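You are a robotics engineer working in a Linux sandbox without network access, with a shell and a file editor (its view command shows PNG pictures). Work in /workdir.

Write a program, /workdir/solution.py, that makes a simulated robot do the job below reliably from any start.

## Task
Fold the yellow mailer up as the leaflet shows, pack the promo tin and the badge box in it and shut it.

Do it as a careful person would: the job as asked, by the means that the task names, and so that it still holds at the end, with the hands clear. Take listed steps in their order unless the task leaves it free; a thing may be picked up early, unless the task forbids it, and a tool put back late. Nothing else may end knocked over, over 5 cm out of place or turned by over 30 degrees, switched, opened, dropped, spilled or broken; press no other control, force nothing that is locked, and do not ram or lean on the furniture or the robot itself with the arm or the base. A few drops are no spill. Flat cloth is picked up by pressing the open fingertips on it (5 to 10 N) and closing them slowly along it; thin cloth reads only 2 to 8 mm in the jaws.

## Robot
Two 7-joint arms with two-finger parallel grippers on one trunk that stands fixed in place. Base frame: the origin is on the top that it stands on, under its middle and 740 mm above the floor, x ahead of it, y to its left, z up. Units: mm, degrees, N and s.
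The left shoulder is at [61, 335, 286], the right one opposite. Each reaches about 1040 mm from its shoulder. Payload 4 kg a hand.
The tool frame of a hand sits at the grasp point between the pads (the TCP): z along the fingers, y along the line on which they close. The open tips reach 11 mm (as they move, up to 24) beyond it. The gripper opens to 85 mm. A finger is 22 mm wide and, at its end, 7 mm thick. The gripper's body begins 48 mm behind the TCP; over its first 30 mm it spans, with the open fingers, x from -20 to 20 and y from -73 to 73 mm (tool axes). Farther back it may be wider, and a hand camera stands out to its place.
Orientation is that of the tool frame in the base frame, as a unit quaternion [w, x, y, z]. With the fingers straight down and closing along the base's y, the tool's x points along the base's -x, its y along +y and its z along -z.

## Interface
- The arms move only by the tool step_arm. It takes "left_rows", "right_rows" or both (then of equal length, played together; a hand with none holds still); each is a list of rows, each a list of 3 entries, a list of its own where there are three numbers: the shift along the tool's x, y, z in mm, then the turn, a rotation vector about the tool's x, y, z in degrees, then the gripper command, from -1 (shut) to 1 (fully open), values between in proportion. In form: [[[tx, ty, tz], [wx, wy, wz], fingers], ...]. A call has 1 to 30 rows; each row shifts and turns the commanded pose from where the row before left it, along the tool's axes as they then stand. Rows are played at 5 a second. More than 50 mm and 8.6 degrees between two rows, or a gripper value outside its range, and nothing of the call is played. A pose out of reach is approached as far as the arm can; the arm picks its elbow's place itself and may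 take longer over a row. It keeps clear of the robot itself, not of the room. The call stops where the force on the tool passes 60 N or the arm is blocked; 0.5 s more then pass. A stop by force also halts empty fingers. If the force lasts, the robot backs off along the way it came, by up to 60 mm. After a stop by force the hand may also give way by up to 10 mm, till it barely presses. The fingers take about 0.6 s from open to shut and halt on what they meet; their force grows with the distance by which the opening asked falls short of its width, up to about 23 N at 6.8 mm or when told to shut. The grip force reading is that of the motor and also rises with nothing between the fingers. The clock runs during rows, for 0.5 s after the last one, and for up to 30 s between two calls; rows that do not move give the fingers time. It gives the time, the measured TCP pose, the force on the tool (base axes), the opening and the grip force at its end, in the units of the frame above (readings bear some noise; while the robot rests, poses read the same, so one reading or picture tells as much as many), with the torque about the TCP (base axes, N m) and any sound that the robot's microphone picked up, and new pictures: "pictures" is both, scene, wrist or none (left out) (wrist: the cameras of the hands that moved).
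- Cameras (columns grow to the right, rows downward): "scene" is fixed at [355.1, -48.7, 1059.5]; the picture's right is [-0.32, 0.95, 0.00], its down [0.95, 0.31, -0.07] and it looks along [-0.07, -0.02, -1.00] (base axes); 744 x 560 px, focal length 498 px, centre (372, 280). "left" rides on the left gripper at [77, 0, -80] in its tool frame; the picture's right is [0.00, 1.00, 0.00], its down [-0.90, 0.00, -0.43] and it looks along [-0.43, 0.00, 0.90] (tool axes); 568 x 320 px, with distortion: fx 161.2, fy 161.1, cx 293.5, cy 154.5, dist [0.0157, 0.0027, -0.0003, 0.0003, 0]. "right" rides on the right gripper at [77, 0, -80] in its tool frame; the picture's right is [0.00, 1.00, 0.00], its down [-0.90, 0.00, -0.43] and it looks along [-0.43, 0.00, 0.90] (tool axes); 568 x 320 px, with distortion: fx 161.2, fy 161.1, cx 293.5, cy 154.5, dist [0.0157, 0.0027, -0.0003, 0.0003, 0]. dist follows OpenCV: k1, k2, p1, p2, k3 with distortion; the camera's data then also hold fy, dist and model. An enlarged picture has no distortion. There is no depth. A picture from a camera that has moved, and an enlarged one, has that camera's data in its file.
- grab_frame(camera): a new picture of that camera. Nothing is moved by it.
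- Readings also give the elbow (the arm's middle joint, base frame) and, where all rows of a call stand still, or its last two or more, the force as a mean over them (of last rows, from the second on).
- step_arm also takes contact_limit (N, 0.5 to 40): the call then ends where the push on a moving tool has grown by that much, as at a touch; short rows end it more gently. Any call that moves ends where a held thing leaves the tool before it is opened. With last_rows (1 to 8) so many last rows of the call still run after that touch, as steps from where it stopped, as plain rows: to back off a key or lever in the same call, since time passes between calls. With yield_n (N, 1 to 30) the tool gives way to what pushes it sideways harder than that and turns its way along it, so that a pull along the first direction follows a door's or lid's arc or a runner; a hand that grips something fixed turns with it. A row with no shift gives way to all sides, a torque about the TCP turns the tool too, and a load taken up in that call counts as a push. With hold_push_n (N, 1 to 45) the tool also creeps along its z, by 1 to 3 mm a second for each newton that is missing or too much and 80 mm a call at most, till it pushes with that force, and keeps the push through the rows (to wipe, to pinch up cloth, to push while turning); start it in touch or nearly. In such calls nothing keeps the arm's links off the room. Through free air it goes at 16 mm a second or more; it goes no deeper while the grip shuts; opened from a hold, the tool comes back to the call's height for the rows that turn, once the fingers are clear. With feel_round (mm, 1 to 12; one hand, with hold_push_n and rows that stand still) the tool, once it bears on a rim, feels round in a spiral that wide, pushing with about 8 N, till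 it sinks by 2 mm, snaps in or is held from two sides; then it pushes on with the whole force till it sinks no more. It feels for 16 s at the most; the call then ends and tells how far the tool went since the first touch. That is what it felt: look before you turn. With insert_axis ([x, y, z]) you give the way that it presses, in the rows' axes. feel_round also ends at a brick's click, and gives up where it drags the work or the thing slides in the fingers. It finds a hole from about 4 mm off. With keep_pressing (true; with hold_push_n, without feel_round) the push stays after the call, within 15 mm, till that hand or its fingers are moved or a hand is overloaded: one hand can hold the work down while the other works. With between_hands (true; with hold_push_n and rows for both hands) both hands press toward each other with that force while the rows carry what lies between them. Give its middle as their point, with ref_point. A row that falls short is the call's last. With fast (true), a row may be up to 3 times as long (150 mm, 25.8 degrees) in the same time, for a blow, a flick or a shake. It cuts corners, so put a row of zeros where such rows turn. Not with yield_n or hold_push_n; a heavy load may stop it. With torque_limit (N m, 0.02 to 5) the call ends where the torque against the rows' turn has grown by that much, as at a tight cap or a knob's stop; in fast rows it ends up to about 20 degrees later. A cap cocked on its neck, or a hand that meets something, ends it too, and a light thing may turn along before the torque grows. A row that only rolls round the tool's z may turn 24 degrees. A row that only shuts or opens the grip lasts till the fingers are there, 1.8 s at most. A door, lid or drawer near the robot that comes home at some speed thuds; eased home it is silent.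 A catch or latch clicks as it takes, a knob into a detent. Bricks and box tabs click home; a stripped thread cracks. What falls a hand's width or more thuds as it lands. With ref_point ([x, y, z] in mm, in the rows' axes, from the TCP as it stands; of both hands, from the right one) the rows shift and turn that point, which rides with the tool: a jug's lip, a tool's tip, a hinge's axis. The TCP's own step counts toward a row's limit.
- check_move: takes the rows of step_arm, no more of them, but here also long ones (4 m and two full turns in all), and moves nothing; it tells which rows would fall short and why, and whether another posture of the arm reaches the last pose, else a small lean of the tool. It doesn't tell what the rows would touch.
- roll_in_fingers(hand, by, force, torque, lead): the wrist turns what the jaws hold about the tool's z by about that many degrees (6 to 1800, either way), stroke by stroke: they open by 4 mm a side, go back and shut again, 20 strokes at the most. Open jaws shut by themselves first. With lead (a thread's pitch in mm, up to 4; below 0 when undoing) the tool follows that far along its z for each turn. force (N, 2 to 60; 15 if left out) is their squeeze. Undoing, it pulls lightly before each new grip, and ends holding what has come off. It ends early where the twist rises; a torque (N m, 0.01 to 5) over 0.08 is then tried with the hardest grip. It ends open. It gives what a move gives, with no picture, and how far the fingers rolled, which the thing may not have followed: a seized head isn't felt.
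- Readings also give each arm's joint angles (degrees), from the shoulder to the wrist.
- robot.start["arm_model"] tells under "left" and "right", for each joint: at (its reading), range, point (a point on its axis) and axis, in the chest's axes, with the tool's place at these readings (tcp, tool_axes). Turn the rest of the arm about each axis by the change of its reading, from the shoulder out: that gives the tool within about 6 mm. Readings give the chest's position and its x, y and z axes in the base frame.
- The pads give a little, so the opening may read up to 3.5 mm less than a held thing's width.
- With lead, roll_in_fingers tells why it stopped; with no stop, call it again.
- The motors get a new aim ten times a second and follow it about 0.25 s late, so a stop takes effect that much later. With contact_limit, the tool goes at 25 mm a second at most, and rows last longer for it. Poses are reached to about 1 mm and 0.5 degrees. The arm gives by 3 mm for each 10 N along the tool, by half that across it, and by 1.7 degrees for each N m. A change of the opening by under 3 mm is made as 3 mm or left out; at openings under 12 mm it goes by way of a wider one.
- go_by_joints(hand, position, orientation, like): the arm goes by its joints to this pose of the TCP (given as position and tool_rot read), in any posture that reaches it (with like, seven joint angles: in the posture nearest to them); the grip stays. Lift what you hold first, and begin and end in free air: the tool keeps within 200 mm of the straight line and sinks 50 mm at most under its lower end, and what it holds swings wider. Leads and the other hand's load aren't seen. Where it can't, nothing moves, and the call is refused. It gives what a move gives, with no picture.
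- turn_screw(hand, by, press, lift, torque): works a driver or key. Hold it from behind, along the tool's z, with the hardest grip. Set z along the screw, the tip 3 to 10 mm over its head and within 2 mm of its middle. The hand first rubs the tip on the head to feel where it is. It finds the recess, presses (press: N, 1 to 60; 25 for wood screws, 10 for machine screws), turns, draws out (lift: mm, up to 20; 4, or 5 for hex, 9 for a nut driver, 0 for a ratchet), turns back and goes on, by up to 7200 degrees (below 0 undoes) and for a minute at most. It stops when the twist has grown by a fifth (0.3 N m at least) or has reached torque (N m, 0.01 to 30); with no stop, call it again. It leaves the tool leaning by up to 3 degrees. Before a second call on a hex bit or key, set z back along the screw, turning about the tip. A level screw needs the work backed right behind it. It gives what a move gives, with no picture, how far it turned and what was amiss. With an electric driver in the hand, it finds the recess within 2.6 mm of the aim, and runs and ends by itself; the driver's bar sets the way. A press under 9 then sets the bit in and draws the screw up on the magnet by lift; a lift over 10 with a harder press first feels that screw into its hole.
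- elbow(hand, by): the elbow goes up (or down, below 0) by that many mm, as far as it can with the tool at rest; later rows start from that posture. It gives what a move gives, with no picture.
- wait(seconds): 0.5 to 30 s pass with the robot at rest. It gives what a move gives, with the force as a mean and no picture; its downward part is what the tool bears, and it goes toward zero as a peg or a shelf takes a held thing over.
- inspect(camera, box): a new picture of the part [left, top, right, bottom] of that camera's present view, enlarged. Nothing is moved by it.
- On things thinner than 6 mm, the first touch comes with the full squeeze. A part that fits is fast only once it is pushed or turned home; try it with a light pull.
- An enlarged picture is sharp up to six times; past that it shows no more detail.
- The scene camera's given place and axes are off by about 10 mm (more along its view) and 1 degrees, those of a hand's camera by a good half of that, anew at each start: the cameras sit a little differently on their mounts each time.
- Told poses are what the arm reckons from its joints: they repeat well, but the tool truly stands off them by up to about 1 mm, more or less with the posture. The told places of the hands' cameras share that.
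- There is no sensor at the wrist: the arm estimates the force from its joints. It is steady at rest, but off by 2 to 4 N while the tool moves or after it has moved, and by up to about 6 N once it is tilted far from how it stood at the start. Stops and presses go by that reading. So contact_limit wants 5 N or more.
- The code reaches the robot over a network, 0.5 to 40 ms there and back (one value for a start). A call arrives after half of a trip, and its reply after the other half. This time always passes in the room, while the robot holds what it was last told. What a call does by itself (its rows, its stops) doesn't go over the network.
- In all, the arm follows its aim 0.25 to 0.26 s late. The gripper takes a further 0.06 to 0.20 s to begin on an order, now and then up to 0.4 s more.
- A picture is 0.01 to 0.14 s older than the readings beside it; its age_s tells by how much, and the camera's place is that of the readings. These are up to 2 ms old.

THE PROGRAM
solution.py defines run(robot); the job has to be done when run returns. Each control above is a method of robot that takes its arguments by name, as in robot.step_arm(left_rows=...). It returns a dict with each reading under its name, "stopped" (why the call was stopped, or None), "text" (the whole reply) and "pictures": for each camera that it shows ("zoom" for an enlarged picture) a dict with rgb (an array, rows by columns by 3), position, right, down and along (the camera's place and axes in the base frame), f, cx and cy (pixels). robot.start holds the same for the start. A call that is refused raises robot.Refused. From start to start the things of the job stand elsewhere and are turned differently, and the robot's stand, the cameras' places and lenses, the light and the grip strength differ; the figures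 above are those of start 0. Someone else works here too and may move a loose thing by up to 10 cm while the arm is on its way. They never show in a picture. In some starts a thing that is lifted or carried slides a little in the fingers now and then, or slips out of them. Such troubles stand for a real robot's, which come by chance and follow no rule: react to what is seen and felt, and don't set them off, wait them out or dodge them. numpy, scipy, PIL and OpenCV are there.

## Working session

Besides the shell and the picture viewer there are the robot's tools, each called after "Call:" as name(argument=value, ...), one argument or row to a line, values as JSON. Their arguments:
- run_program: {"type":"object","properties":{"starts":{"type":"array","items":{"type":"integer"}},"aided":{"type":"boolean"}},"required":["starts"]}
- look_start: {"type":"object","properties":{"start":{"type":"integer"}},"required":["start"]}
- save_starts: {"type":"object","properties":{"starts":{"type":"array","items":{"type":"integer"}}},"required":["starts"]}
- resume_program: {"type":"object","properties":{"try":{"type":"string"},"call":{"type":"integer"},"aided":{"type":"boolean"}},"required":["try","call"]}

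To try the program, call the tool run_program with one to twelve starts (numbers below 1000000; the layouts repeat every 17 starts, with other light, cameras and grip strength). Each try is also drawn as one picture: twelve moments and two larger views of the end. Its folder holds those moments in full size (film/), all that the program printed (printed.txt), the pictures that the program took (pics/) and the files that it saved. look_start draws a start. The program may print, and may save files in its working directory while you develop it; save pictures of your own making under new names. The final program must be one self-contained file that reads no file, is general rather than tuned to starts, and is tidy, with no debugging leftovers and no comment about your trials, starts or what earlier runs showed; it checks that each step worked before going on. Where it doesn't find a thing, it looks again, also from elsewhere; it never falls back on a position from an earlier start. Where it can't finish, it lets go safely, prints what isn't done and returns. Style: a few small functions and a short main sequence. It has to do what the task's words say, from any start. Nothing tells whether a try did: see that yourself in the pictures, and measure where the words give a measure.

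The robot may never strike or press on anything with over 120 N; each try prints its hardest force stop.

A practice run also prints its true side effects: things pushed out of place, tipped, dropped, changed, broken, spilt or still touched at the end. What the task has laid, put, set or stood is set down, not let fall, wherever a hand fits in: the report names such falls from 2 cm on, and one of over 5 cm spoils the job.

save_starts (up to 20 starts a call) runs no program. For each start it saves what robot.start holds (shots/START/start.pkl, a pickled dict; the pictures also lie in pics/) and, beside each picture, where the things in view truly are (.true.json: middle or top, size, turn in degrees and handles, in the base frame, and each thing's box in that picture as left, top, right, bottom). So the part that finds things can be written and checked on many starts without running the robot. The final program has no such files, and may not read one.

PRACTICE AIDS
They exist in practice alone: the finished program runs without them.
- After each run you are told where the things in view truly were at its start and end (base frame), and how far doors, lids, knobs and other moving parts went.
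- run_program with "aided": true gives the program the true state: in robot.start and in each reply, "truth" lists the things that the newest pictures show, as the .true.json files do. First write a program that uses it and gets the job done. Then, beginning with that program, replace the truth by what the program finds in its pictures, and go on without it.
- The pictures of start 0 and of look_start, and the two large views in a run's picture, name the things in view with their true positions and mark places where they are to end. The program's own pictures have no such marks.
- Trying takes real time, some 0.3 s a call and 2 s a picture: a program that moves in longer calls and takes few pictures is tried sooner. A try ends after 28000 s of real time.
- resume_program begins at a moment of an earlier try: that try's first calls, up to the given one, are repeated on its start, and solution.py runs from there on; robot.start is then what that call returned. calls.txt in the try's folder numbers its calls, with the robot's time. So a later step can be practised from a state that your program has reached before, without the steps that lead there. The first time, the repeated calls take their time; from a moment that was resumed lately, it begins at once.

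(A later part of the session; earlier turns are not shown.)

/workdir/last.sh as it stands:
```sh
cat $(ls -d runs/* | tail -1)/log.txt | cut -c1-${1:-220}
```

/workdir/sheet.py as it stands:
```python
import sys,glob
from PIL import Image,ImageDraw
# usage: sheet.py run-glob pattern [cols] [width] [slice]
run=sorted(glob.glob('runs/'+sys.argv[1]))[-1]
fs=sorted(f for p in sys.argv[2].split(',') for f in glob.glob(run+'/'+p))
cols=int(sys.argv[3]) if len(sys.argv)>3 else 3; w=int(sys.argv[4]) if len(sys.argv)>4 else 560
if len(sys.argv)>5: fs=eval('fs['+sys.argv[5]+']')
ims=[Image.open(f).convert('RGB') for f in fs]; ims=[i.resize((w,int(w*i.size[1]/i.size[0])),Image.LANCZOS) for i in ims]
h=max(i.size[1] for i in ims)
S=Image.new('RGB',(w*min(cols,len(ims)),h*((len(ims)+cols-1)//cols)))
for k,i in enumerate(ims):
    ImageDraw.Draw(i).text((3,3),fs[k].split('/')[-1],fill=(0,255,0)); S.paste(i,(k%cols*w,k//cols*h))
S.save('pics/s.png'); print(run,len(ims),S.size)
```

Call:
resume_program(
  try="035_start3",
  call=164,
  aided=true,
)

```text
start 3: the program ran to its end; ended at 329 s after 19 calls; force stops 0; side effects: mailer left front ear is still touched; mailer left back ear is still touched; mailer right inner is still touched; picture: runs/038_start3/film.png
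truly, at the start (base frame, mm): yellow mailer middle [228.0, -77.0, 2.0], turned 103.0 degrees; promo tin middle [152.0, 239.0, 10.0], turned -137.0 degrees; yellow mailer inside top [224.0, -78.0, 3.0], turned 103.0 degrees; badge box middle [205.0, -372.0, 10.0], turned -47.0 degrees; yellow mailer right front ear middle [288.0, 57.0, 2.0], turned to -0.0 degrees (shut 90.0, open 0.0); yellow mailer front wall middle [316.0, -56.0, 2.0], turned to 0.0 degrees (shut 90.0, open 0.0); yellow mailer left front ear middle [342.0, -169.0, 2.0], turned to -0.0 degrees (shut 90.0, open 0.0); yellow mailer right outer wall middle [199.0, 45.0, 2.0], turned to -0.0 degrees (shut 90.0, open 0.0); yellow mailer right wall top middle [191.0, 79.0, 2.0], turned to 0.0 degrees (shut 90.0, open 0.0); yellow mailer right inner wall middle [183.0, 112.0, 2.0], turned to 0.0 degrees (shut 90.0, open 0.0); yellow mailer left inner wall middle [273.0, -266.0, 2.0], turned to 0.0 degrees (shut 90.0, open 0.0); yellow mailer left outer wall middle [257.0, -198.0, 2.0], turned to -0.0 degrees (shut 90.0, open 0.0); yellow mailer left wall top middle [265.0, -232.0, 2.0], turned to 0.0 degrees (shut 90.0, open 0.0); yellow mailer right back ear middle [114.0, 15.0, 2.0], turned to 0.0 degrees (shut 90.0, open 0.0); yellow mailer back wall middle [140.0, -98.0, 2.0], turned to -0.0 degrees (shut 90.0, open 0.0)
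truly, at the end (base frame, mm): yellow mailer middle [336.0, -22.0, 2.0], turned -88.0 degrees; promo tin middle [152.0, 239.0, 10.0], turned -137.0 degrees; yellow mailer inside top [340.0, -22.0, 3.0], turned -88.0 degrees; badge box middle [205.0, -372.0, 10.0], turned -47.0 degrees; yellow mailer right wall top middle [339.0, -114.0, 65.0], turned to 91.2 degrees (shut 90.0, open 0.0); yellow mailer right inner wall middle [338.0, -87.0, 46.0], turned to 38.8 degrees (shut 90.0, open 0.0); yellow mailer left front ear middle [300.0, 67.0, 32.0], turned to 88.3 degrees (shut 90.0, open 0.0); yellow mailer left back ear middle [365.0, 69.0, 31.0], turned to 88.8 degrees (shut 90.0, open 0.0); yellow mailer right outer wall middle [339.0, -117.0, 33.0], turned to 87.8 degrees (shut 90.0, open 0.0); yellow mailer left outer wall middle [332.0, 94.0, 23.0], turned to 43.0 degrees (shut 90.0, open 0.0); yellow mailer left wall top middle [332.0, 120.0, 47.0], turned to 2.7 degrees (shut 90.0, open 0.0); yellow mailer right front ear middle [306.0, -113.0, 32.0], turned to 89.4 degrees (shut 90.0, open 0.0); yellow mailer left inner wall middle [331.0, 135.0, 78.0], turned to 19.7 degrees (shut 90.0, open 0.0); yellow mailer right back ear middle [371.0, -111.0, 31.0], turned to 89.4 degrees (shut 90.0, open 0.0); yellow mailer left lid wing middle [392.0, 85.0, 123.0], turned to -1.5 degrees (shut 90.0, open 0.0); yellow mailer right lid wing middle [399.0, -126.0, 123.0], turned to -1.5 degrees (shut 90.0, open 0.0)
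truly, parts that move: yellow mailer right front ear turns from 90 (shut) to 0 (open) degrees: -0 at the start, -0 to 89.9 on the way, 89.4 at the end; yellow mailer front wall turns from 90 (shut) to 0 (open) degrees: 0 at the start, 0 to 92.3 on the way, 92.3 at the end; yellow mailer left front ear turns from 90 (shut) to 0 (open) degrees: -0 at the start, -0 to 89.3 on the way, 88.3 at the end; yellow mailer right outer wall turns from 90 (shut) to 0 (open) degrees: -0 at the start, -0 to 90.3 on the way, 87.8 at the end; yellow mailer right wall top turns from 90 (shut) to 0 (open) degrees: 0 at the start, 0 to 91.2 on the way, 91.2 at the end; yellow mailer right inner wall turns from 90 (shut) to 0 (open) degrees: 0 at the start, 0 to 47.2 on the way, 38.8 at the end; yellow mailer left inner wall turns from 90 (shut) to 0 (open) degrees: 0 at the start, 0 to 19.7 on the way, 19.7 at the end; yellow mailer left outer wall turns from 90 (shut) to 0 (open) degrees: -0 at the start, -0 to 43 on the way, 43 at the end
```

```bash
cd /workdir && cat > ex.sh <<'E'
sh last.sh ${1:-150} | awk '/^  +[-0-9]/{printf "%s",$0;next}{printf "\n%s",$0}'; echo
E
sh ex.sh; rm -f pics/s.png; python3 sheet.py '*' 'pics/*zoom.png' 2 568
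```

```text
#2 run+5 R[8.9 164.4 58.5] F[0.3 1.3 -1.5] (16)  lbe=88 lfe=88 liw=20 low=43 lwt=3 rbe=88 rfe=88 riw=23 row=49
#3 run+6 R[8.2 75.0 64.6] F[-0.3 1.5 15.3] (15)  riw=46 row=90 rwt=67       90.3 66.6 46.4 - -
#8 run+8 L[-3.1 87.4 47.7] F[-1.1 0.8 13.1] w19.5 (14)         90.2 67.9 47.0 - -
#9 run+8 L[-3.1 87.6 47.7] F[-1.5 0.3 10.6] w19.5 (13)         90.1 69.0 47.2 - -
#10 run+8 L[-3.0 88.0 47.8] F[-1.7 -0.1 7.9] w19.1 (13)  rwt=70       89.9 70.0 47.2 - -
#11 run+8 L[-3.0 88.3 47.8] F[-2.3 0.9 6.7] w19.1 (12)         89.8 71.0 47.2 - -
#12 run+8 L[-2.5 88.3 48.0] F[-1.4 1.1 7.0] w19.1 (11)         89.6 72.4 47.2 - -
#13 run+8 L[-2.0 88.2 48.3] F[-1.0 0.6 4.8] w18.7 (6)  riw=40 rwt=84       89.3 84.3 39.7 - -
#14 run+8 L[-1.7 88.2 48.6] F[-1.0 0.6 4.8] w18.7 (6)         89.2 85.6 39.0 - -
#15 run+9 R[8.1 74.4 58.1] F[-0.4 -1.3 6.4]   rwt=91       87.8 91.2 38.8 - -
runs/038_start3 4 (1136, 638)
```

View /workdir/pics/s.png

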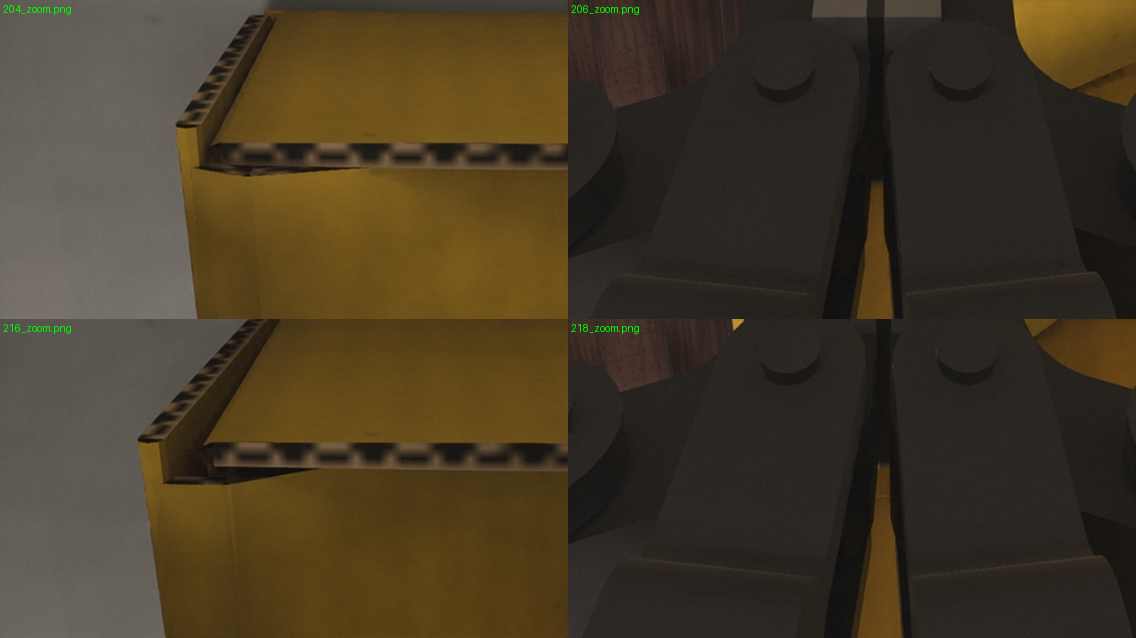

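```bash
cd /workdir && cat src/a_arms.py
```

```text
"""Fold the yellow mailer, pack the promo tin and the badge box in it, and shut it.

Places on the mailer are given in its own frame: the origin is under the middle of its floor, x points from the
lid to the front wall, z up. Each step is written for a hand on the +y side; the other hand mirrors it.
"""
import re

import cv2
import numpy as np
from scipy.optimize import least_squares
from scipy.spatial.transform import Rotation

X, Y, Z = np.eye(3)
TIP = 24.0      # shut fingertips beyond the TCP
WRIST = 333.5   # wrist joint behind the shut fingertips


class Trouble(Exception):
    """A step could not be done."""


def sind(a):
    return np.sin(np.radians(a))


def cosd(a):
    return np.cos(np.radians(a))


def turn(axis, degrees=1):
    return Rotation.from_rotvec(np.multiply(axis, degrees), degrees=True).as_matrix()


def frame(pose):
    """Axes and origin of a thing that stands at pose = (x, y, heading)."""
    return turn(Z, pose[2]), np.array([pose[0], pose[1], 0.0])


# ---------------------------------------------------------------- hands
# A hand's stance is (fingertip x, y, z, heading of its camera side, lean of the wrist toward x, toward y).

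def tool_axes(stance):
    return turn([-stance[5], stance[4], 0]) @ turn(Z, stance[3]) @ np.diag([1.0, -1.0, -1.0])


def shank(lean):
    """Direction from the fingertips to the wrist."""
    return turn([-lean[1], lean[0], 0]) @ Z


def finger_corner(width, finger):
    """End of one pad (finger = 1 or -1), or the point between the two (0), in the tool frame."""
    return np.array([0, finger * width / 2, TIP - 57.15 + np.sqrt(57.15 ** 2 - (width / 2 - 6) ** 2)])


class Hand:
    def __init__(self, bot, name, sign):
        self.bot, self.name, self.sign = bot, name, sign
        self.side = sign  # the side of the mailer's frame that this hand works on
        self.shoulder = np.array([61, 335 * sign, 286.0])
        self.width = 85 if self.read('width') > 80 else self.read('width') * (self.read('width') > 6)
        self.aim = self.told = self.measured()

    def read(self, key):
        return np.array(self.bot.readings[f'{self.name}_{key}'], float)

    def unwrap(self, heading):
        """The same heading within the range of the wrist."""
        middle = -62 * self.sign
        return (heading - middle + 180) % 360 - 180 + middle

    def measured(self):
        axes = Rotation.from_quat(np.roll(self.read('tool_rot'), -1)).as_matrix()
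        up = -axes[:, 2]
        lean = up[:2] * np.degrees(np.arccos(np.clip(up[2], -1, 1))) / max(np.hypot(*up[:2]), 1e-9)
        ahead = turn([lean[1], -lean[0], 0]) @ axes[:, 0]
        heading = self.unwrap(np.degrees(np.arctan2(ahead[1], ahead[0])))
        return np.array([*(self.read('position') - TIP * up), heading, *lean])

    def reachable(self, stance):
        """The stance, leaning away from the shoulder where the wrist would come too near to it."""
        stance = stance.copy()
        while np.linalg.norm(gap := stance[:3] + WRIST * shank(stance[4:]) - self.shoulder) < 254:
            stance[4:] += 0.5 * gap[:2] / np.hypot(*gap[:2])
        return stance

    def axes(self, on=None):
        """This hand's (perhaps mirrored) axes on the mailer, or the plain axes of the pose `on`."""
        if on is not None:
            return frame(on)
        axes, origin = frame(self.bot.mailer.pose)
        return axes * [1, self.side, 1], origin

    def at(self, x, y, z, yaw=0, lean=(0, 0), width=0, finger=0, rows=1, on=None):
        """A waypoint that puts the fingertips, or one pad's end, at (x, y, z)."""
        axes, origin = self.axes(on)
        ahead = axes @ [cosd(yaw), sind(yaw), 0]
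        heading = self.unwrap(np.degrees(np.arctan2(ahead[1], ahead[0])))
        stance = np.array([*(origin + axes @ [x, y, z]), heading, *(axes[:2, :2] @ lean)])
        stance[:3] += tool_axes(stance) @ (TIP * Z - finger_corner(width, finger * np.linalg.det(axes)))
        return stance, width, rows

    def by(self, dx=0, dy=0, dz=0, width=None, rows=1):
        """A waypoint that is shifted from the present aim."""
        shift = self.axes()[0] @ [dx, dy, dz]
        return self.aim + [*shift, 0, 0, 0], self.width if width is None else width, rows

    def up_to(self, z):
        return self.by(dz=max(0, z - self.aim[2]))

    def aimed(self, finger):
        """Where a pad's end is told to be, on the mailer."""
        axes, origin = self.axes()
        corner = finger_corner(self.width, finger * self.side) - TIP * Z
        return axes.T @ (self.aim[:3] + tool_axes(self.aim) @ corner - origin)

    def go(self, *waypoints, step=30):
        """Move through the waypoints, by at most `step` mm a row."""
        track, last = [], self.aim
        for stance, width, rows in waypoints:
            way = self.reachable(stance) - self.reachable(last)
            rows = max(rows, int(np.ceil(max(np.linalg.norm(way[:3]) / step, np.linalg.norm(way[3:]) / 6) - 1e-6)))
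            track += [(self.reachable(last + (stance - last) * k / rows), width) for k in range(1, rows + 1)]
            last = stance
        while track:
            track = track[self.bot.play(self, track[:30]):]

    def rows(self, track):
        """The rows of step_arm that follow a list of (stance, width)."""
        rows = []
        for stance, width in track:
            old, new = tool_axes(self.told), tool_axes(stance)
            shift = old.T @ (stance[:3] - TIP * new[:, 2] - self.told[:3] + TIP * old[:, 2])
            twist = Rotation.from_matrix(old.T @ new).as_rotvec(degrees=True)
            rows.append([shift.tolist(), twist.tolist(), min(1.0, width / 42.5 - 1)])
            self.aim = self.told = stance
            self.width = width
        return rows

    def bear(self, direction, force, give=0.3, most=25):
        """Feel along the direction till the push has grown by `force`; False if nothing is met within `most` mm."""
        direction, start, gone = np.array(direction, float), self.read('wrist_force'), 0
        while True:
            felt = self.axes()[0].T @ (self.read('wrist_force') - start)
            push = -felt @ direction
            if push > force - max(1, 0.08 * force):
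                return True
            if gone >= most:
                return False
            advance = min(max((force - push) * give, 0.6), most - gone + 0.01)
            sideways = (felt + push * direction) * [0.3, 0.3, 0] * (push > 5)
            self.go(self.by(*(advance * direction + sideways), rows=2), step=4)
            gone += advance

    def press(self, force):
        if not self.bear(-Z, force):
            raise Trouble(f'the {self.name} hand found nothing to press on')

    def home(self):
        stance = np.array([420, 260 * self.sign, 250, 0, 0, 0.0])
        orientation = np.roll(Rotation.from_matrix(tool_axes(stance)).as_quat(), 1)
        self.bot.readings.update(self.bot.robot.go_by_joints(
            hand=self.name, position=(stance[:3] + TIP * Z).tolist(), orientation=orientation.tolist(),
            like=[0, 20, -20, 88, 8, 75, -20]))
        self.aim = self.told = self.measured()


class Bot:
    def __init__(self, robot):
        self.robot, self.readings = robot, dict(robot.start)
        self.hands = [Hand(self, 'left', 1), Hand(self, 'right', -1)]
        self.mailer = Mailer()
        self.eyes = Eyes(robot)
        self.clicks = 0

    def other(self, hand):
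        return self.hands[hand is self.hands[0]]

    def play(self, hand, track):
        """Play one call and return the number of rows that are done.

        A stop resets both arms' commands to where they stand, so the other hand renews its press in the next call.
        """
        rows, other = {hand.name + '_rows': hand.rows(track)}, self.other(hand)
        if other.told is not other.aim:
            rows[other.name + '_rows'] = other.rows([(other.aim, other.width)] * len(track))
        reply = self.robot.step_arm(**rows)
        self.readings.update(reply)
        self.clicks += reply['text'].count('click')
        if not reply['stopped'] and 'out of reach' not in reply['text']:
            return len(track)
        hand.aim = hand.told = hand.measured()
        if reply['stopped']:
            other.told = other.measured()
        if 'held thing left' not in (reply['stopped'] or ''):
            raise Trouble(f'the {hand.name} hand did not get there: {reply["stopped"] or "out of reach"}')
        return int(re.search(r'row (\d+)', reply['stopped'])[1]) - 1
```

```bash
cd /workdir && cat src/b_see.py src/c_steps.py
```

```text
class Mailer:
    def __init__(self):
        self.pose, self.angles = np.zeros(3), {'back wall': 39}


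class Item:
    def __init__(self, name, size):
        self.name, self.size, self.pose = name, size, np.zeros(3)


class Eyes:
    def __init__(self, robot):
        self.robot = robot


BLANK = np.array([(62, 143), (56, 93), (56, 226), (-56, 226), (-56, 93), (-61, 143), (-120, 143), (-175, 135), (-210, 135), (-238, 80), (-297, 77)])


def plan_turn(start, sense, x_end, items):
    """Poses that turn the blank to face the robot and keep it as clear of the items and the arms' feet as can be."""
    outline = np.vstack([BLANK, BLANK[::-1] * [1, -1]])
    finger_room = [np.array([(-14, -272), (14, -272), (14, 272), (-14, 272)]),
                   np.array([(105, -190), (140, -190), (140, 190), (105, 190)])]
    discs = [(61, 335, 50), (61, -335, 50)]
    for item in items:
        axes, origin = frame(item.pose)
        discs += [(*(origin + k * (item.size[0] - item.size[1]) / 2 * axes[:, 0])[:2], 0.62 * item.size[1]) for k in (-1, 0, 1)]
    discs = np.array(discs)
    grid = np.array([(x, y) for x in np.arange(x_end, min(start[0], x_end) - 30, -10) for y in range(-200, 121, 10)])

    def crowding(polygons, headings):
        free = np.ones((800, 800), np.uint8)
        for polygon in polygons:
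            cv2.fillPoly(free, [np.int32(polygon + 400)], 0)
        room = cv2.distanceTransform(free, cv2.DIST_L2, 5) - cv2.distanceTransform(1 - free, cv2.DIST_L2, 5)
        for heading in headings:
            cells = np.clip((discs[:, :2] - grid[:, None]) @ turn(Z, heading)[:2, :2] + 400, 0, 799).astype(int)
            yield (np.maximum(0, 20 + discs[:, 2] - room[cells[..., 1], cells[..., 0]]) ** 2).sum(1)
    headings = np.linspace(start[2], 180 * sense, 37)[1:]
    travel = ((grid[:, None] - grid) ** 2).sum(2) / 4
    cost, parents = ((grid - start[:2]) ** 2).sum(1) / 4, []
    for crowd in crowding([outline], headings[:-1]):
        options = (cost + crowd)[:, None] + travel
        parents.append(options.argmin(0))
        cost = options.min(0)
    cost += 10 * next(crowding([outline, *finger_room], headings[-1:])) + 1e5 * (x_end - grid[:, 0]) + 0.2 * grid[:, 1] ** 2
    cells = [cost.argmin()]
    for parent in parents[::-1]:
        cells.insert(0, parent[cells[0]])
    return np.column_stack([grid[cells], headings])


# ---------------------------------------------------------------- folding

def wall_point(end, angle, along, inward=0, y=0):
    """A point on the front (end = 1) or back (-1) wall's plane, and that wall's inward normal."""
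    normal = np.array([-end * sind(angle), 0, cosd(angle)])
    return np.array([end * (59 + along * cosd(angle)), y, 1.5 + along * sind(angle)]) + inward * normal, normal


def under_edge(edge, normal, lean, radius, depth, lowest):
    """Fingertip place at which the finger's shank bears from outside on a panel's edge."""
    up = shank(lean)
    slant = -up @ normal
    tip = edge - normal * (radius / np.sqrt(1 - min(slant, 0) ** 2) + max(0, depth * slant)) - depth * up
    return tip + up * max(0, lowest - tip[2]) / up[2]


def park(hand):
    """Up and out to the hand's own side, from where its camera sees the mailer."""
    hand.go(hand.up_to(170), hand.at(-20, 220, 200))


def hold_floor(hand, x=0, y=62, lean=(0, 9), force=28, yaw=0):
    hand.go(*[hand.at(x, y, z, yaw, lean, rows=rows) for z, rows in ((150, 1), (25, 1), (8, 3))])
    hand.press(force)


def catch_edge(hand, hinge, outward, reach, force, **pose):
    """Press a pad against the edge of a panel that lies flat. Returns the pad's aim as seen from the hinge."""
    place = hinge + reach * outward
    hand.go(*[hand.at(*place[:2], z, rows=rows, **pose) for z, rows in ((120, 1), (15, 1), (3, 3))])
    hand.bear(-Z, 4, most=5.5)
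    hand.bear(-outward, force, give=0.45)
    return hand.aimed(pose['finger']) - hinge


def fold_front_wall(hand, attempt):
    """Lift the wall's edge by friction, get a finger under it, and fold it well past upright."""
    hinge, pose = np.array([59, 25, 1.5]), dict(yaw=90, width=30, finger=1)
    arm = catch_edge(hand, hinge, X, 69, 18 + 2 * attempt, lean=(8, 0), **pose)
    hand.go(*[hand.at(*(hinge + turn(-Y, a) @ arm), lean=(8, 0), **pose) for a in range(4, 49, 4)], step=5)
    hand.go(hand.by(dx=30, dz=10), hand.at(132, 25, 4, lean=(30, 0), **pose))

    def at(angle):
        return hand.at(*under_edge(*wall_point(1, angle, 62, y=25), (30, 0), 1.5, 15, 5), lean=(30, 0), **pose)
    hand.go(*map(at, [*range(5, 121, 5), 120]), step=8)
    hand.go(*map(at, range(115, 49, -10)), step=12)
    hand.go(hand.by(dx=20, dz=20), hand.at(110, 120, 200, 90))


def drag(hand, route):
    """Take the front wall and draw the mailer over the table through the poses of the route."""
    mailer = hand.bot.mailer

    def at(angle, width=0, rows=1):
        return hand.at(*wall_point(1, angle, 36, y=-35)[0], 90, (90 - angle, 0), width, rows=rows)
    hand.go(hand.at(120, -35, 130, 90, (28, 0), 40), hand.at(100, -35, 80, 90, (28, 0), 40), at(62, 40))
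    hand.go(at(62, rows=5))
    if hand.read('width') < 1:
        hand.go(hand.by(width=40, rows=4), hand.by(dx=40, dz=90, width=40))
        raise Trouble('the fingers missed the front wall')
    hand.go(at(70), at(80), at(90), step=5)
    way = []
    for mailer.pose in route:
        way.append(at(90))
    hand.go(*way, step=12)
    hand.go(*[hand.at(59 + 2.2 * k, -35, 37.5, 90, width=2.4 * k + 2) for k in range(1, 11)])
    hand.go(hand.by(width=40, rows=2), hand.by(dz=130, width=40))


def fold_back_wall(hand, attempt):
    """Lift the tuck flap where it overhangs the table; the stiff lid takes the back wall along."""
    hand.go(hand.at(-100, 220, 200), hand.at(-254, 120, 60, 0, (0, 60)), hand.at(-254, 110, -16, 0, (0, 65)))

    def at(angle):
        lean = (-35 * max(angle, 0) / 116, 65 - 25 * max(angle, 0) / 116)
        return hand.at(*under_edge(*wall_point(-1, angle, 195, y=77), lean, 11, 28, -99), 0, lean)
    hand.go(at(-2 - attempt), step=10)
    hand.go(*map(at, [*range(4, 113, 4), 112]), step=15)
    hand.go(*map(at, range(105, 34, -10)), step=20)
    hand.go(hand.by(dy=100), hand.at(-20, 220, 200))


def fold_ear(hand, end):
    """Sweep the ear round from behind till it nearly lies on its wall; it springs back to a right angle."""
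    def at(x, y, z, lean):
        return hand.at(end * x, y, z, 0, (10 * (end < 0), lean))
    sweep = [(122, 128, 5, 20), (100, 128, 14, 20), (75, 128, 21, 18), (55, 122, 26, 14), (48, 108, 28, 10),
             (45, 90, 33, 8), (47, 72, 35, 5), (53, 57, 31, 5), (59, 51, 26, 5)]
    hand.go(at(122, 175, 80, 20), at(122, 170, 8, 20), at(*sweep[0]))
    hand.go(*[at(*point) for point in sweep[1:]], step=8)
    hand.go(at(*sweep[-3]), at(45, 100, 50, 8), at(45, 125, 100, 10), step=15)
    park(hand)


def raise_side(hand, attempt):
    """Curl the inner wall up by friction, get the fingers under it, and fold the outer wall up."""
    hinge, pose = np.array([0, 160, 1.5]), dict(width=30, finger=-1)
    arm = catch_edge(hand, hinge, Y, 71, 8 + 2 * attempt, lean=(0, 8), **pose)
    hand.go(*[hand.at(*(hinge + turn(X, a) @ arm), lean=(0, max(8, a / 2 - 7)), **pose) for a in range(4, 61, 4)], step=5)
    hand.go(hand.by(dy=25, dz=15), hand.at(0, 255, 50, 0, (0, 30)), hand.at(0, 250, 9, 0, (0, 40)))

    def at(angle):
        radius = np.interp(angle, [3, 30, 118], [117, 108, 100])
        return hand.at(0, 93 + radius * cosd(angle), 1.5 + radius * sind(angle), 0, (0, np.interp(angle, [15, 118], [40, 10])))
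    hand.go(at(3), *map(at, range(6, 31, 4)), step=8)
    hand.go(*map(at, range(34, 119, 6)), step=12)
    hand.go(*map(at, range(106, 45, -10)), step=20)
    hand.go(hand.by(dy=45, dz=10), hand.at(-20, 220, 200))


def brace_walls(helper, hand):
    """Stand the front and back walls up and leave `hand` holding both, a fingertip on each of its ears."""
    def grip(x, z, width, rows=1):
        return helper.at(x, 50, z, 90, (0, 12), width, rows=rows)
    helper.go(grip(80, 170, 64), grip(80, 33, 64))
    helper.go(*[grip(59 + 21 * k, 33, 8 + 56 * k) for k in np.linspace(1, 0, 9)], grip(59, 31, 0, 4), step=6)
    if helper.read('width') < 1:
        raise Trouble('the fingers missed the front wall')
    start = hand.bot.mailer.angles['back wall']

    def at(angle, sink, y=93):
        return hand.at(*(wall_point(-1, angle, 52.6, 44, y)[0] - sink * Z), 90, (5, 10), 18, -1)
    hand.go(hand.up_to(130))
    hand.go(at(start, -55), at(start, -20), at(start, -6))
    height = hand.aim[2]
    hand.press(12)
    sink = height - hand.aim[2] - 6
    hand.go(*[at(a, np.interp(a, [start, 60, 90], [sink, 4, 1.5]), np.interp(a, [start, 90], [93, 90]))
              for a in np.linspace(start + 3, 88, 17)], step=4)
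    hand.go(hand.at(-2.5, 90, 48, 90, (5, 10), 18, rows=4), step=3)
    hand.press(12)
    helper.go(helper.by(width=24, rows=4), helper.by(dz=140, width=24))
    park(helper)


def roll_side(hand):
    """Break the crease at the wall's top, roll the inner wall in, and draw it down till its tabs are in the slots."""
    def push(y, z, lean):
        return hand.at(8, y, z, 0, (3, lean))

    def hook(y, z, width, lean, rows=2):
        return hand.at(8, y, z, 0, (3, lean), width, 1, rows)
    hand.go(push(215, 170, 28), push(200, 58, 28), push(165, 58, 28))
    hand.go(*[push(*point) for point in ((137, 77, 20), (112, 85, 12), (89, 82, 5), (80, 79, 0), (74, 73, 0),
                                         (71, 66, 0), (70, 57, 0))], step=6)
    hand.go(push(72, 75, 0), push(90, 90, 5), push(130, 95, 15), push(180, 90, 20), hook(178, 82, 70, 20, 4), step=12)
    hand.go(*[hook(*point) for point in (
        (150, 88, 70, 20), (120, 98, 70, 14), (90, 100, 70, 8), (62, 93, 70, 3), (46, 80, 70, 0), (39, 64, 70, 0),
        (39, 50, 62, 0), (42, 38, 54, 0), (47, 26, 48, 0), (57, 16, 38, 0), (65, 12, 30, 0), (74, 12, 21, 0),
        (80, 13, 15, 0), (86, 14, 9, 0))], step=6)
    hand.go(hand.at(8, 89.7, 13, 0, (3, 0), rows=6))
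    hand.go(hand.by(dz=-17), step=2)


def seat_side(hand):
    """Press on the rolled wall's top till the tabs click home; the hand stays there."""
    def at(z, width, rows=1):
        return hand.at(6, 89, z, 0, (3, 0), width, rows=rows)
    hand.go(hand.by(width=30, rows=4), at(85, 30), at(85, 0, 4), at(72, 0, 2))
    for force in (10, 10, 15):
        hand.press(force)


# ---------------------------------------------------------------- packing

def choose_grasp(bot, item):
    """The hand, heading and least lean along the item with which a wrist reaches it."""
    own_side_first = sorted(bot.hands, key=lambda hand: -hand.sign * item.pose[1])
    for lean in range(12, 31, 2):
        for hand in own_side_first:
            for heading in (item.pose[2], item.pose[2] + 180):
                wrists = [np.array([*item.pose[:2], z]) + WRIST * shank(lean * np.array([cosd(heading), sind(heading)]))
                          for z in (5, 110)]
                if all(265 < np.linalg.norm(wrist - hand.shoulder) < 700 for wrist in wrists):
                    return hand, heading, lean
    raise Trouble(f'the {item.name} is out of reach')


def stand_by(hand):
    hand.go(hand.up_to(260), hand.at(400, 430 * hand.sign, 300, -90 * hand.sign, on=(0, 0, 0)))


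def pick(bot, item):
    hand, heading, lean = choose_grasp(bot, item)
    stand_by(bot.other(hand))

    def at(z, width=80, rows=1):
        return hand.at(0, 0, z, 0, (lean, 0), width, rows=rows, on=(*item.pose[:2], heading))
    hand.go(hand.up_to(260))
    hand.go(at(260), at(110))
    look_at(hand, item)
    hand.go(at(40), at(6, rows=3), at(6, 0, 6))
    hand.go(at(45, 0), step=10)
    return hand, heading, lean


def put_in(hand, item, heading, lean):
    """Set the item down near the tray's middle, where the hand fits, then shove it toward its side."""
    mailer = hand.bot.mailer
    side = -1 if item.name == 'promo tin' else 1

    def at(x, y, z, width=0, rows=1, tilt=0, finger=0):
        return hand.at(x, y * side, z, 0, (lean, -tilt * side), width, finger * side, rows, on=mailer.pose)
    start, end = hand.aim, at(25, 190, 45)[0]
    hand.go(*[hand.at(0, 0, 45, 0, (lean, 0), on=start[[0, 1, 3]] + k * (end - start)[[0, 1, 3]])
              for k in np.linspace(0.1, 1, 10)], step=15)
    hand.go(at(25, 190, 90), at(20, 19, 90), at(-1, 19, 86), at(-1, 19, 16), step=12)
    hand.press(4)
    half = item.size[1] / 2
    z = hand.measured()[2] - TIP + finger_corner(2 * half, 0)[2]
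    hand.go(at(-1, 19, z, 2 * half + 7, 5))
    hand.go(at(-1, 22 - half, z, 2 * half + 10, 4, 26, 1), at(-1, 70 - 2 * half, z, 2 * half + 10, 1, 26, 1), step=5)
    hand.go(at(-1, 62 - 2 * half, z + 25, 2 * half + 10, 2, 26, 1), at(20, 0, 110, 2 * half + 10))
    hand.go(hand.at(50, 100, 170, 0, (lean, 0)), hand.at(-20, 220, 200))


# ---------------------------------------------------------------- shutting

def between_items(hand):
    """The way of the shut fingers from beside the tray, under the tuck flap, to the floor between the items."""
    return [hand.at(x, y, z, 0, (15, 10)) for x, y, z in ((70, 200, 130), (70, 0, 95), (38, 0, 78), (20, 0, 40), (14, 0, 20))]


def hold_middle(hand):
    hand.go(*between_items(hand), hand.at(14, 0, 9, 0, (15, 10), rows=2))
    hand.press(35)


def leave_middle(hand):
    hand.go(hand.at(14, 0, 12, 0, (15, 10), rows=3), *between_items(hand)[::-1])


def fold_tuck(hand):
    """Grip the tuck flap from the side and roll it forward over its crease."""
    def at(angle, y=50, width=0, rows=1):
        return hand.at(-59 + 42 * sind(angle), y, 179.5 + 42 * cosd(angle), angle - 90, (0, 90), width, rows=rows)
    hand.go(hand.at(0, 240, 220, -90, width=30), at(0, 170, 30), at(0, 50, 30), at(0, rows=5))
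    hand.go(*map(at, [*range(5, 116, 5), *range(110, 59, -5)]))
    hand.go(at(60, width=24, rows=4), at(60, 160, 24))


def fold_wing(hand):
    """Sweep the wing round from behind, then pinch it onto the lid; it springs back to a right angle."""
    def at(x, y, width=0, rows=1):
        return hand.at(x, y, 122, -90, (0, 80), width, -1, rows)
    hand.go(at(-20, 200), at(-78, 185), at(-78, 120))
    hand.go(*[at(*point) for point in ((-62, 118), (-45, 115), (-30, 107), (-21, 95), (-18, 78), (-22, 63), (-31, 52))], step=8)
    hand.go(at(-20, 75), at(-20, 120))
    pinch = [at(*point, 2) for point in ((-24, 115, 50), (-24, 85, 48), (-27, 68, 40), (-34, 55, 32), (-44, 47, 20),
                                         (-50, 44, 12), (-56, 44, 5))]
    hand.go(*pinch, pinch[-1], step=8)
    hand.go(*pinch[-3::-1], at(-24, 170, 50), step=15)


def hold_rim(hand):
    """Lay the fingertips on the side wall's top, clear of the lid's way."""
    hand.go(*[hand.at(5, y, z, -90, (0, 85), rows=rows) for y, z, rows in ((170, 122, 3), (120, 90, 1), (89, 84, 1), (89, 81, 2))])
    hand.press(25)


def lower_lid(hand):
    """Straddle the lid's ridge: one finger brings the lid down, the other guides the tuck flap behind the front wall."""
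    def on_panel(hinge, angle, along, off=1.5):
        return hinge + [along * sind(angle) - off * cosd(angle), along * cosd(angle) + off * sind(angle)]

    def at(point, width=85, lean=0, rows=1):
        return hand.at(point[0], 0, point[1], 90, (lean, 0), width, -1, rows)

    def straddle(lid, along, tuck, down):
        back = on_panel(hinge, lid, along)
        span = on_panel(on_panel(hinge, lid, 115, 0), lid + tuck, down) - back
        return at(back, np.hypot(*span), np.degrees(np.arctan2(-span[1], span[0])), 2)
    hinge = np.array([-59, 64.5])
    hand.go(hand.at(40, 220, 260, 90, width=85), at((-74, 260)), at((-74, 165)))
    hand.go(*[at(on_panel(hinge, a, 100 - a / 6), 85, -max(0, a - 15) * 0.75) for a in range(0, 49, 4)], step=10)
    hand.go(*[straddle(*pose) for pose in (
        (48, 92, 35, 45), (48, 88, 50, 45), (48, 80, 65, 45), (48, 72, 80, 45), (48, 64, 95, 45), (49, 58, 105, 45),
        (50, 58, 113, 45), (55, 58, 113, 45), (60, 58, 113, 44), (64, 58, 112, 42), (68, 58, 110, 35), (73, 58, 106, 26))], step=5)
    hand.go(*[at(on_panel(hinge, a, along), 75, 0, 2) for a, along in ((76, 65), (82, 80), (87, 85), (90, 85))], step=5)
    hand.press(6)
    hand.go(hand.by(dz=10), step=2)
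    hand.go(hand.up_to(150))
```

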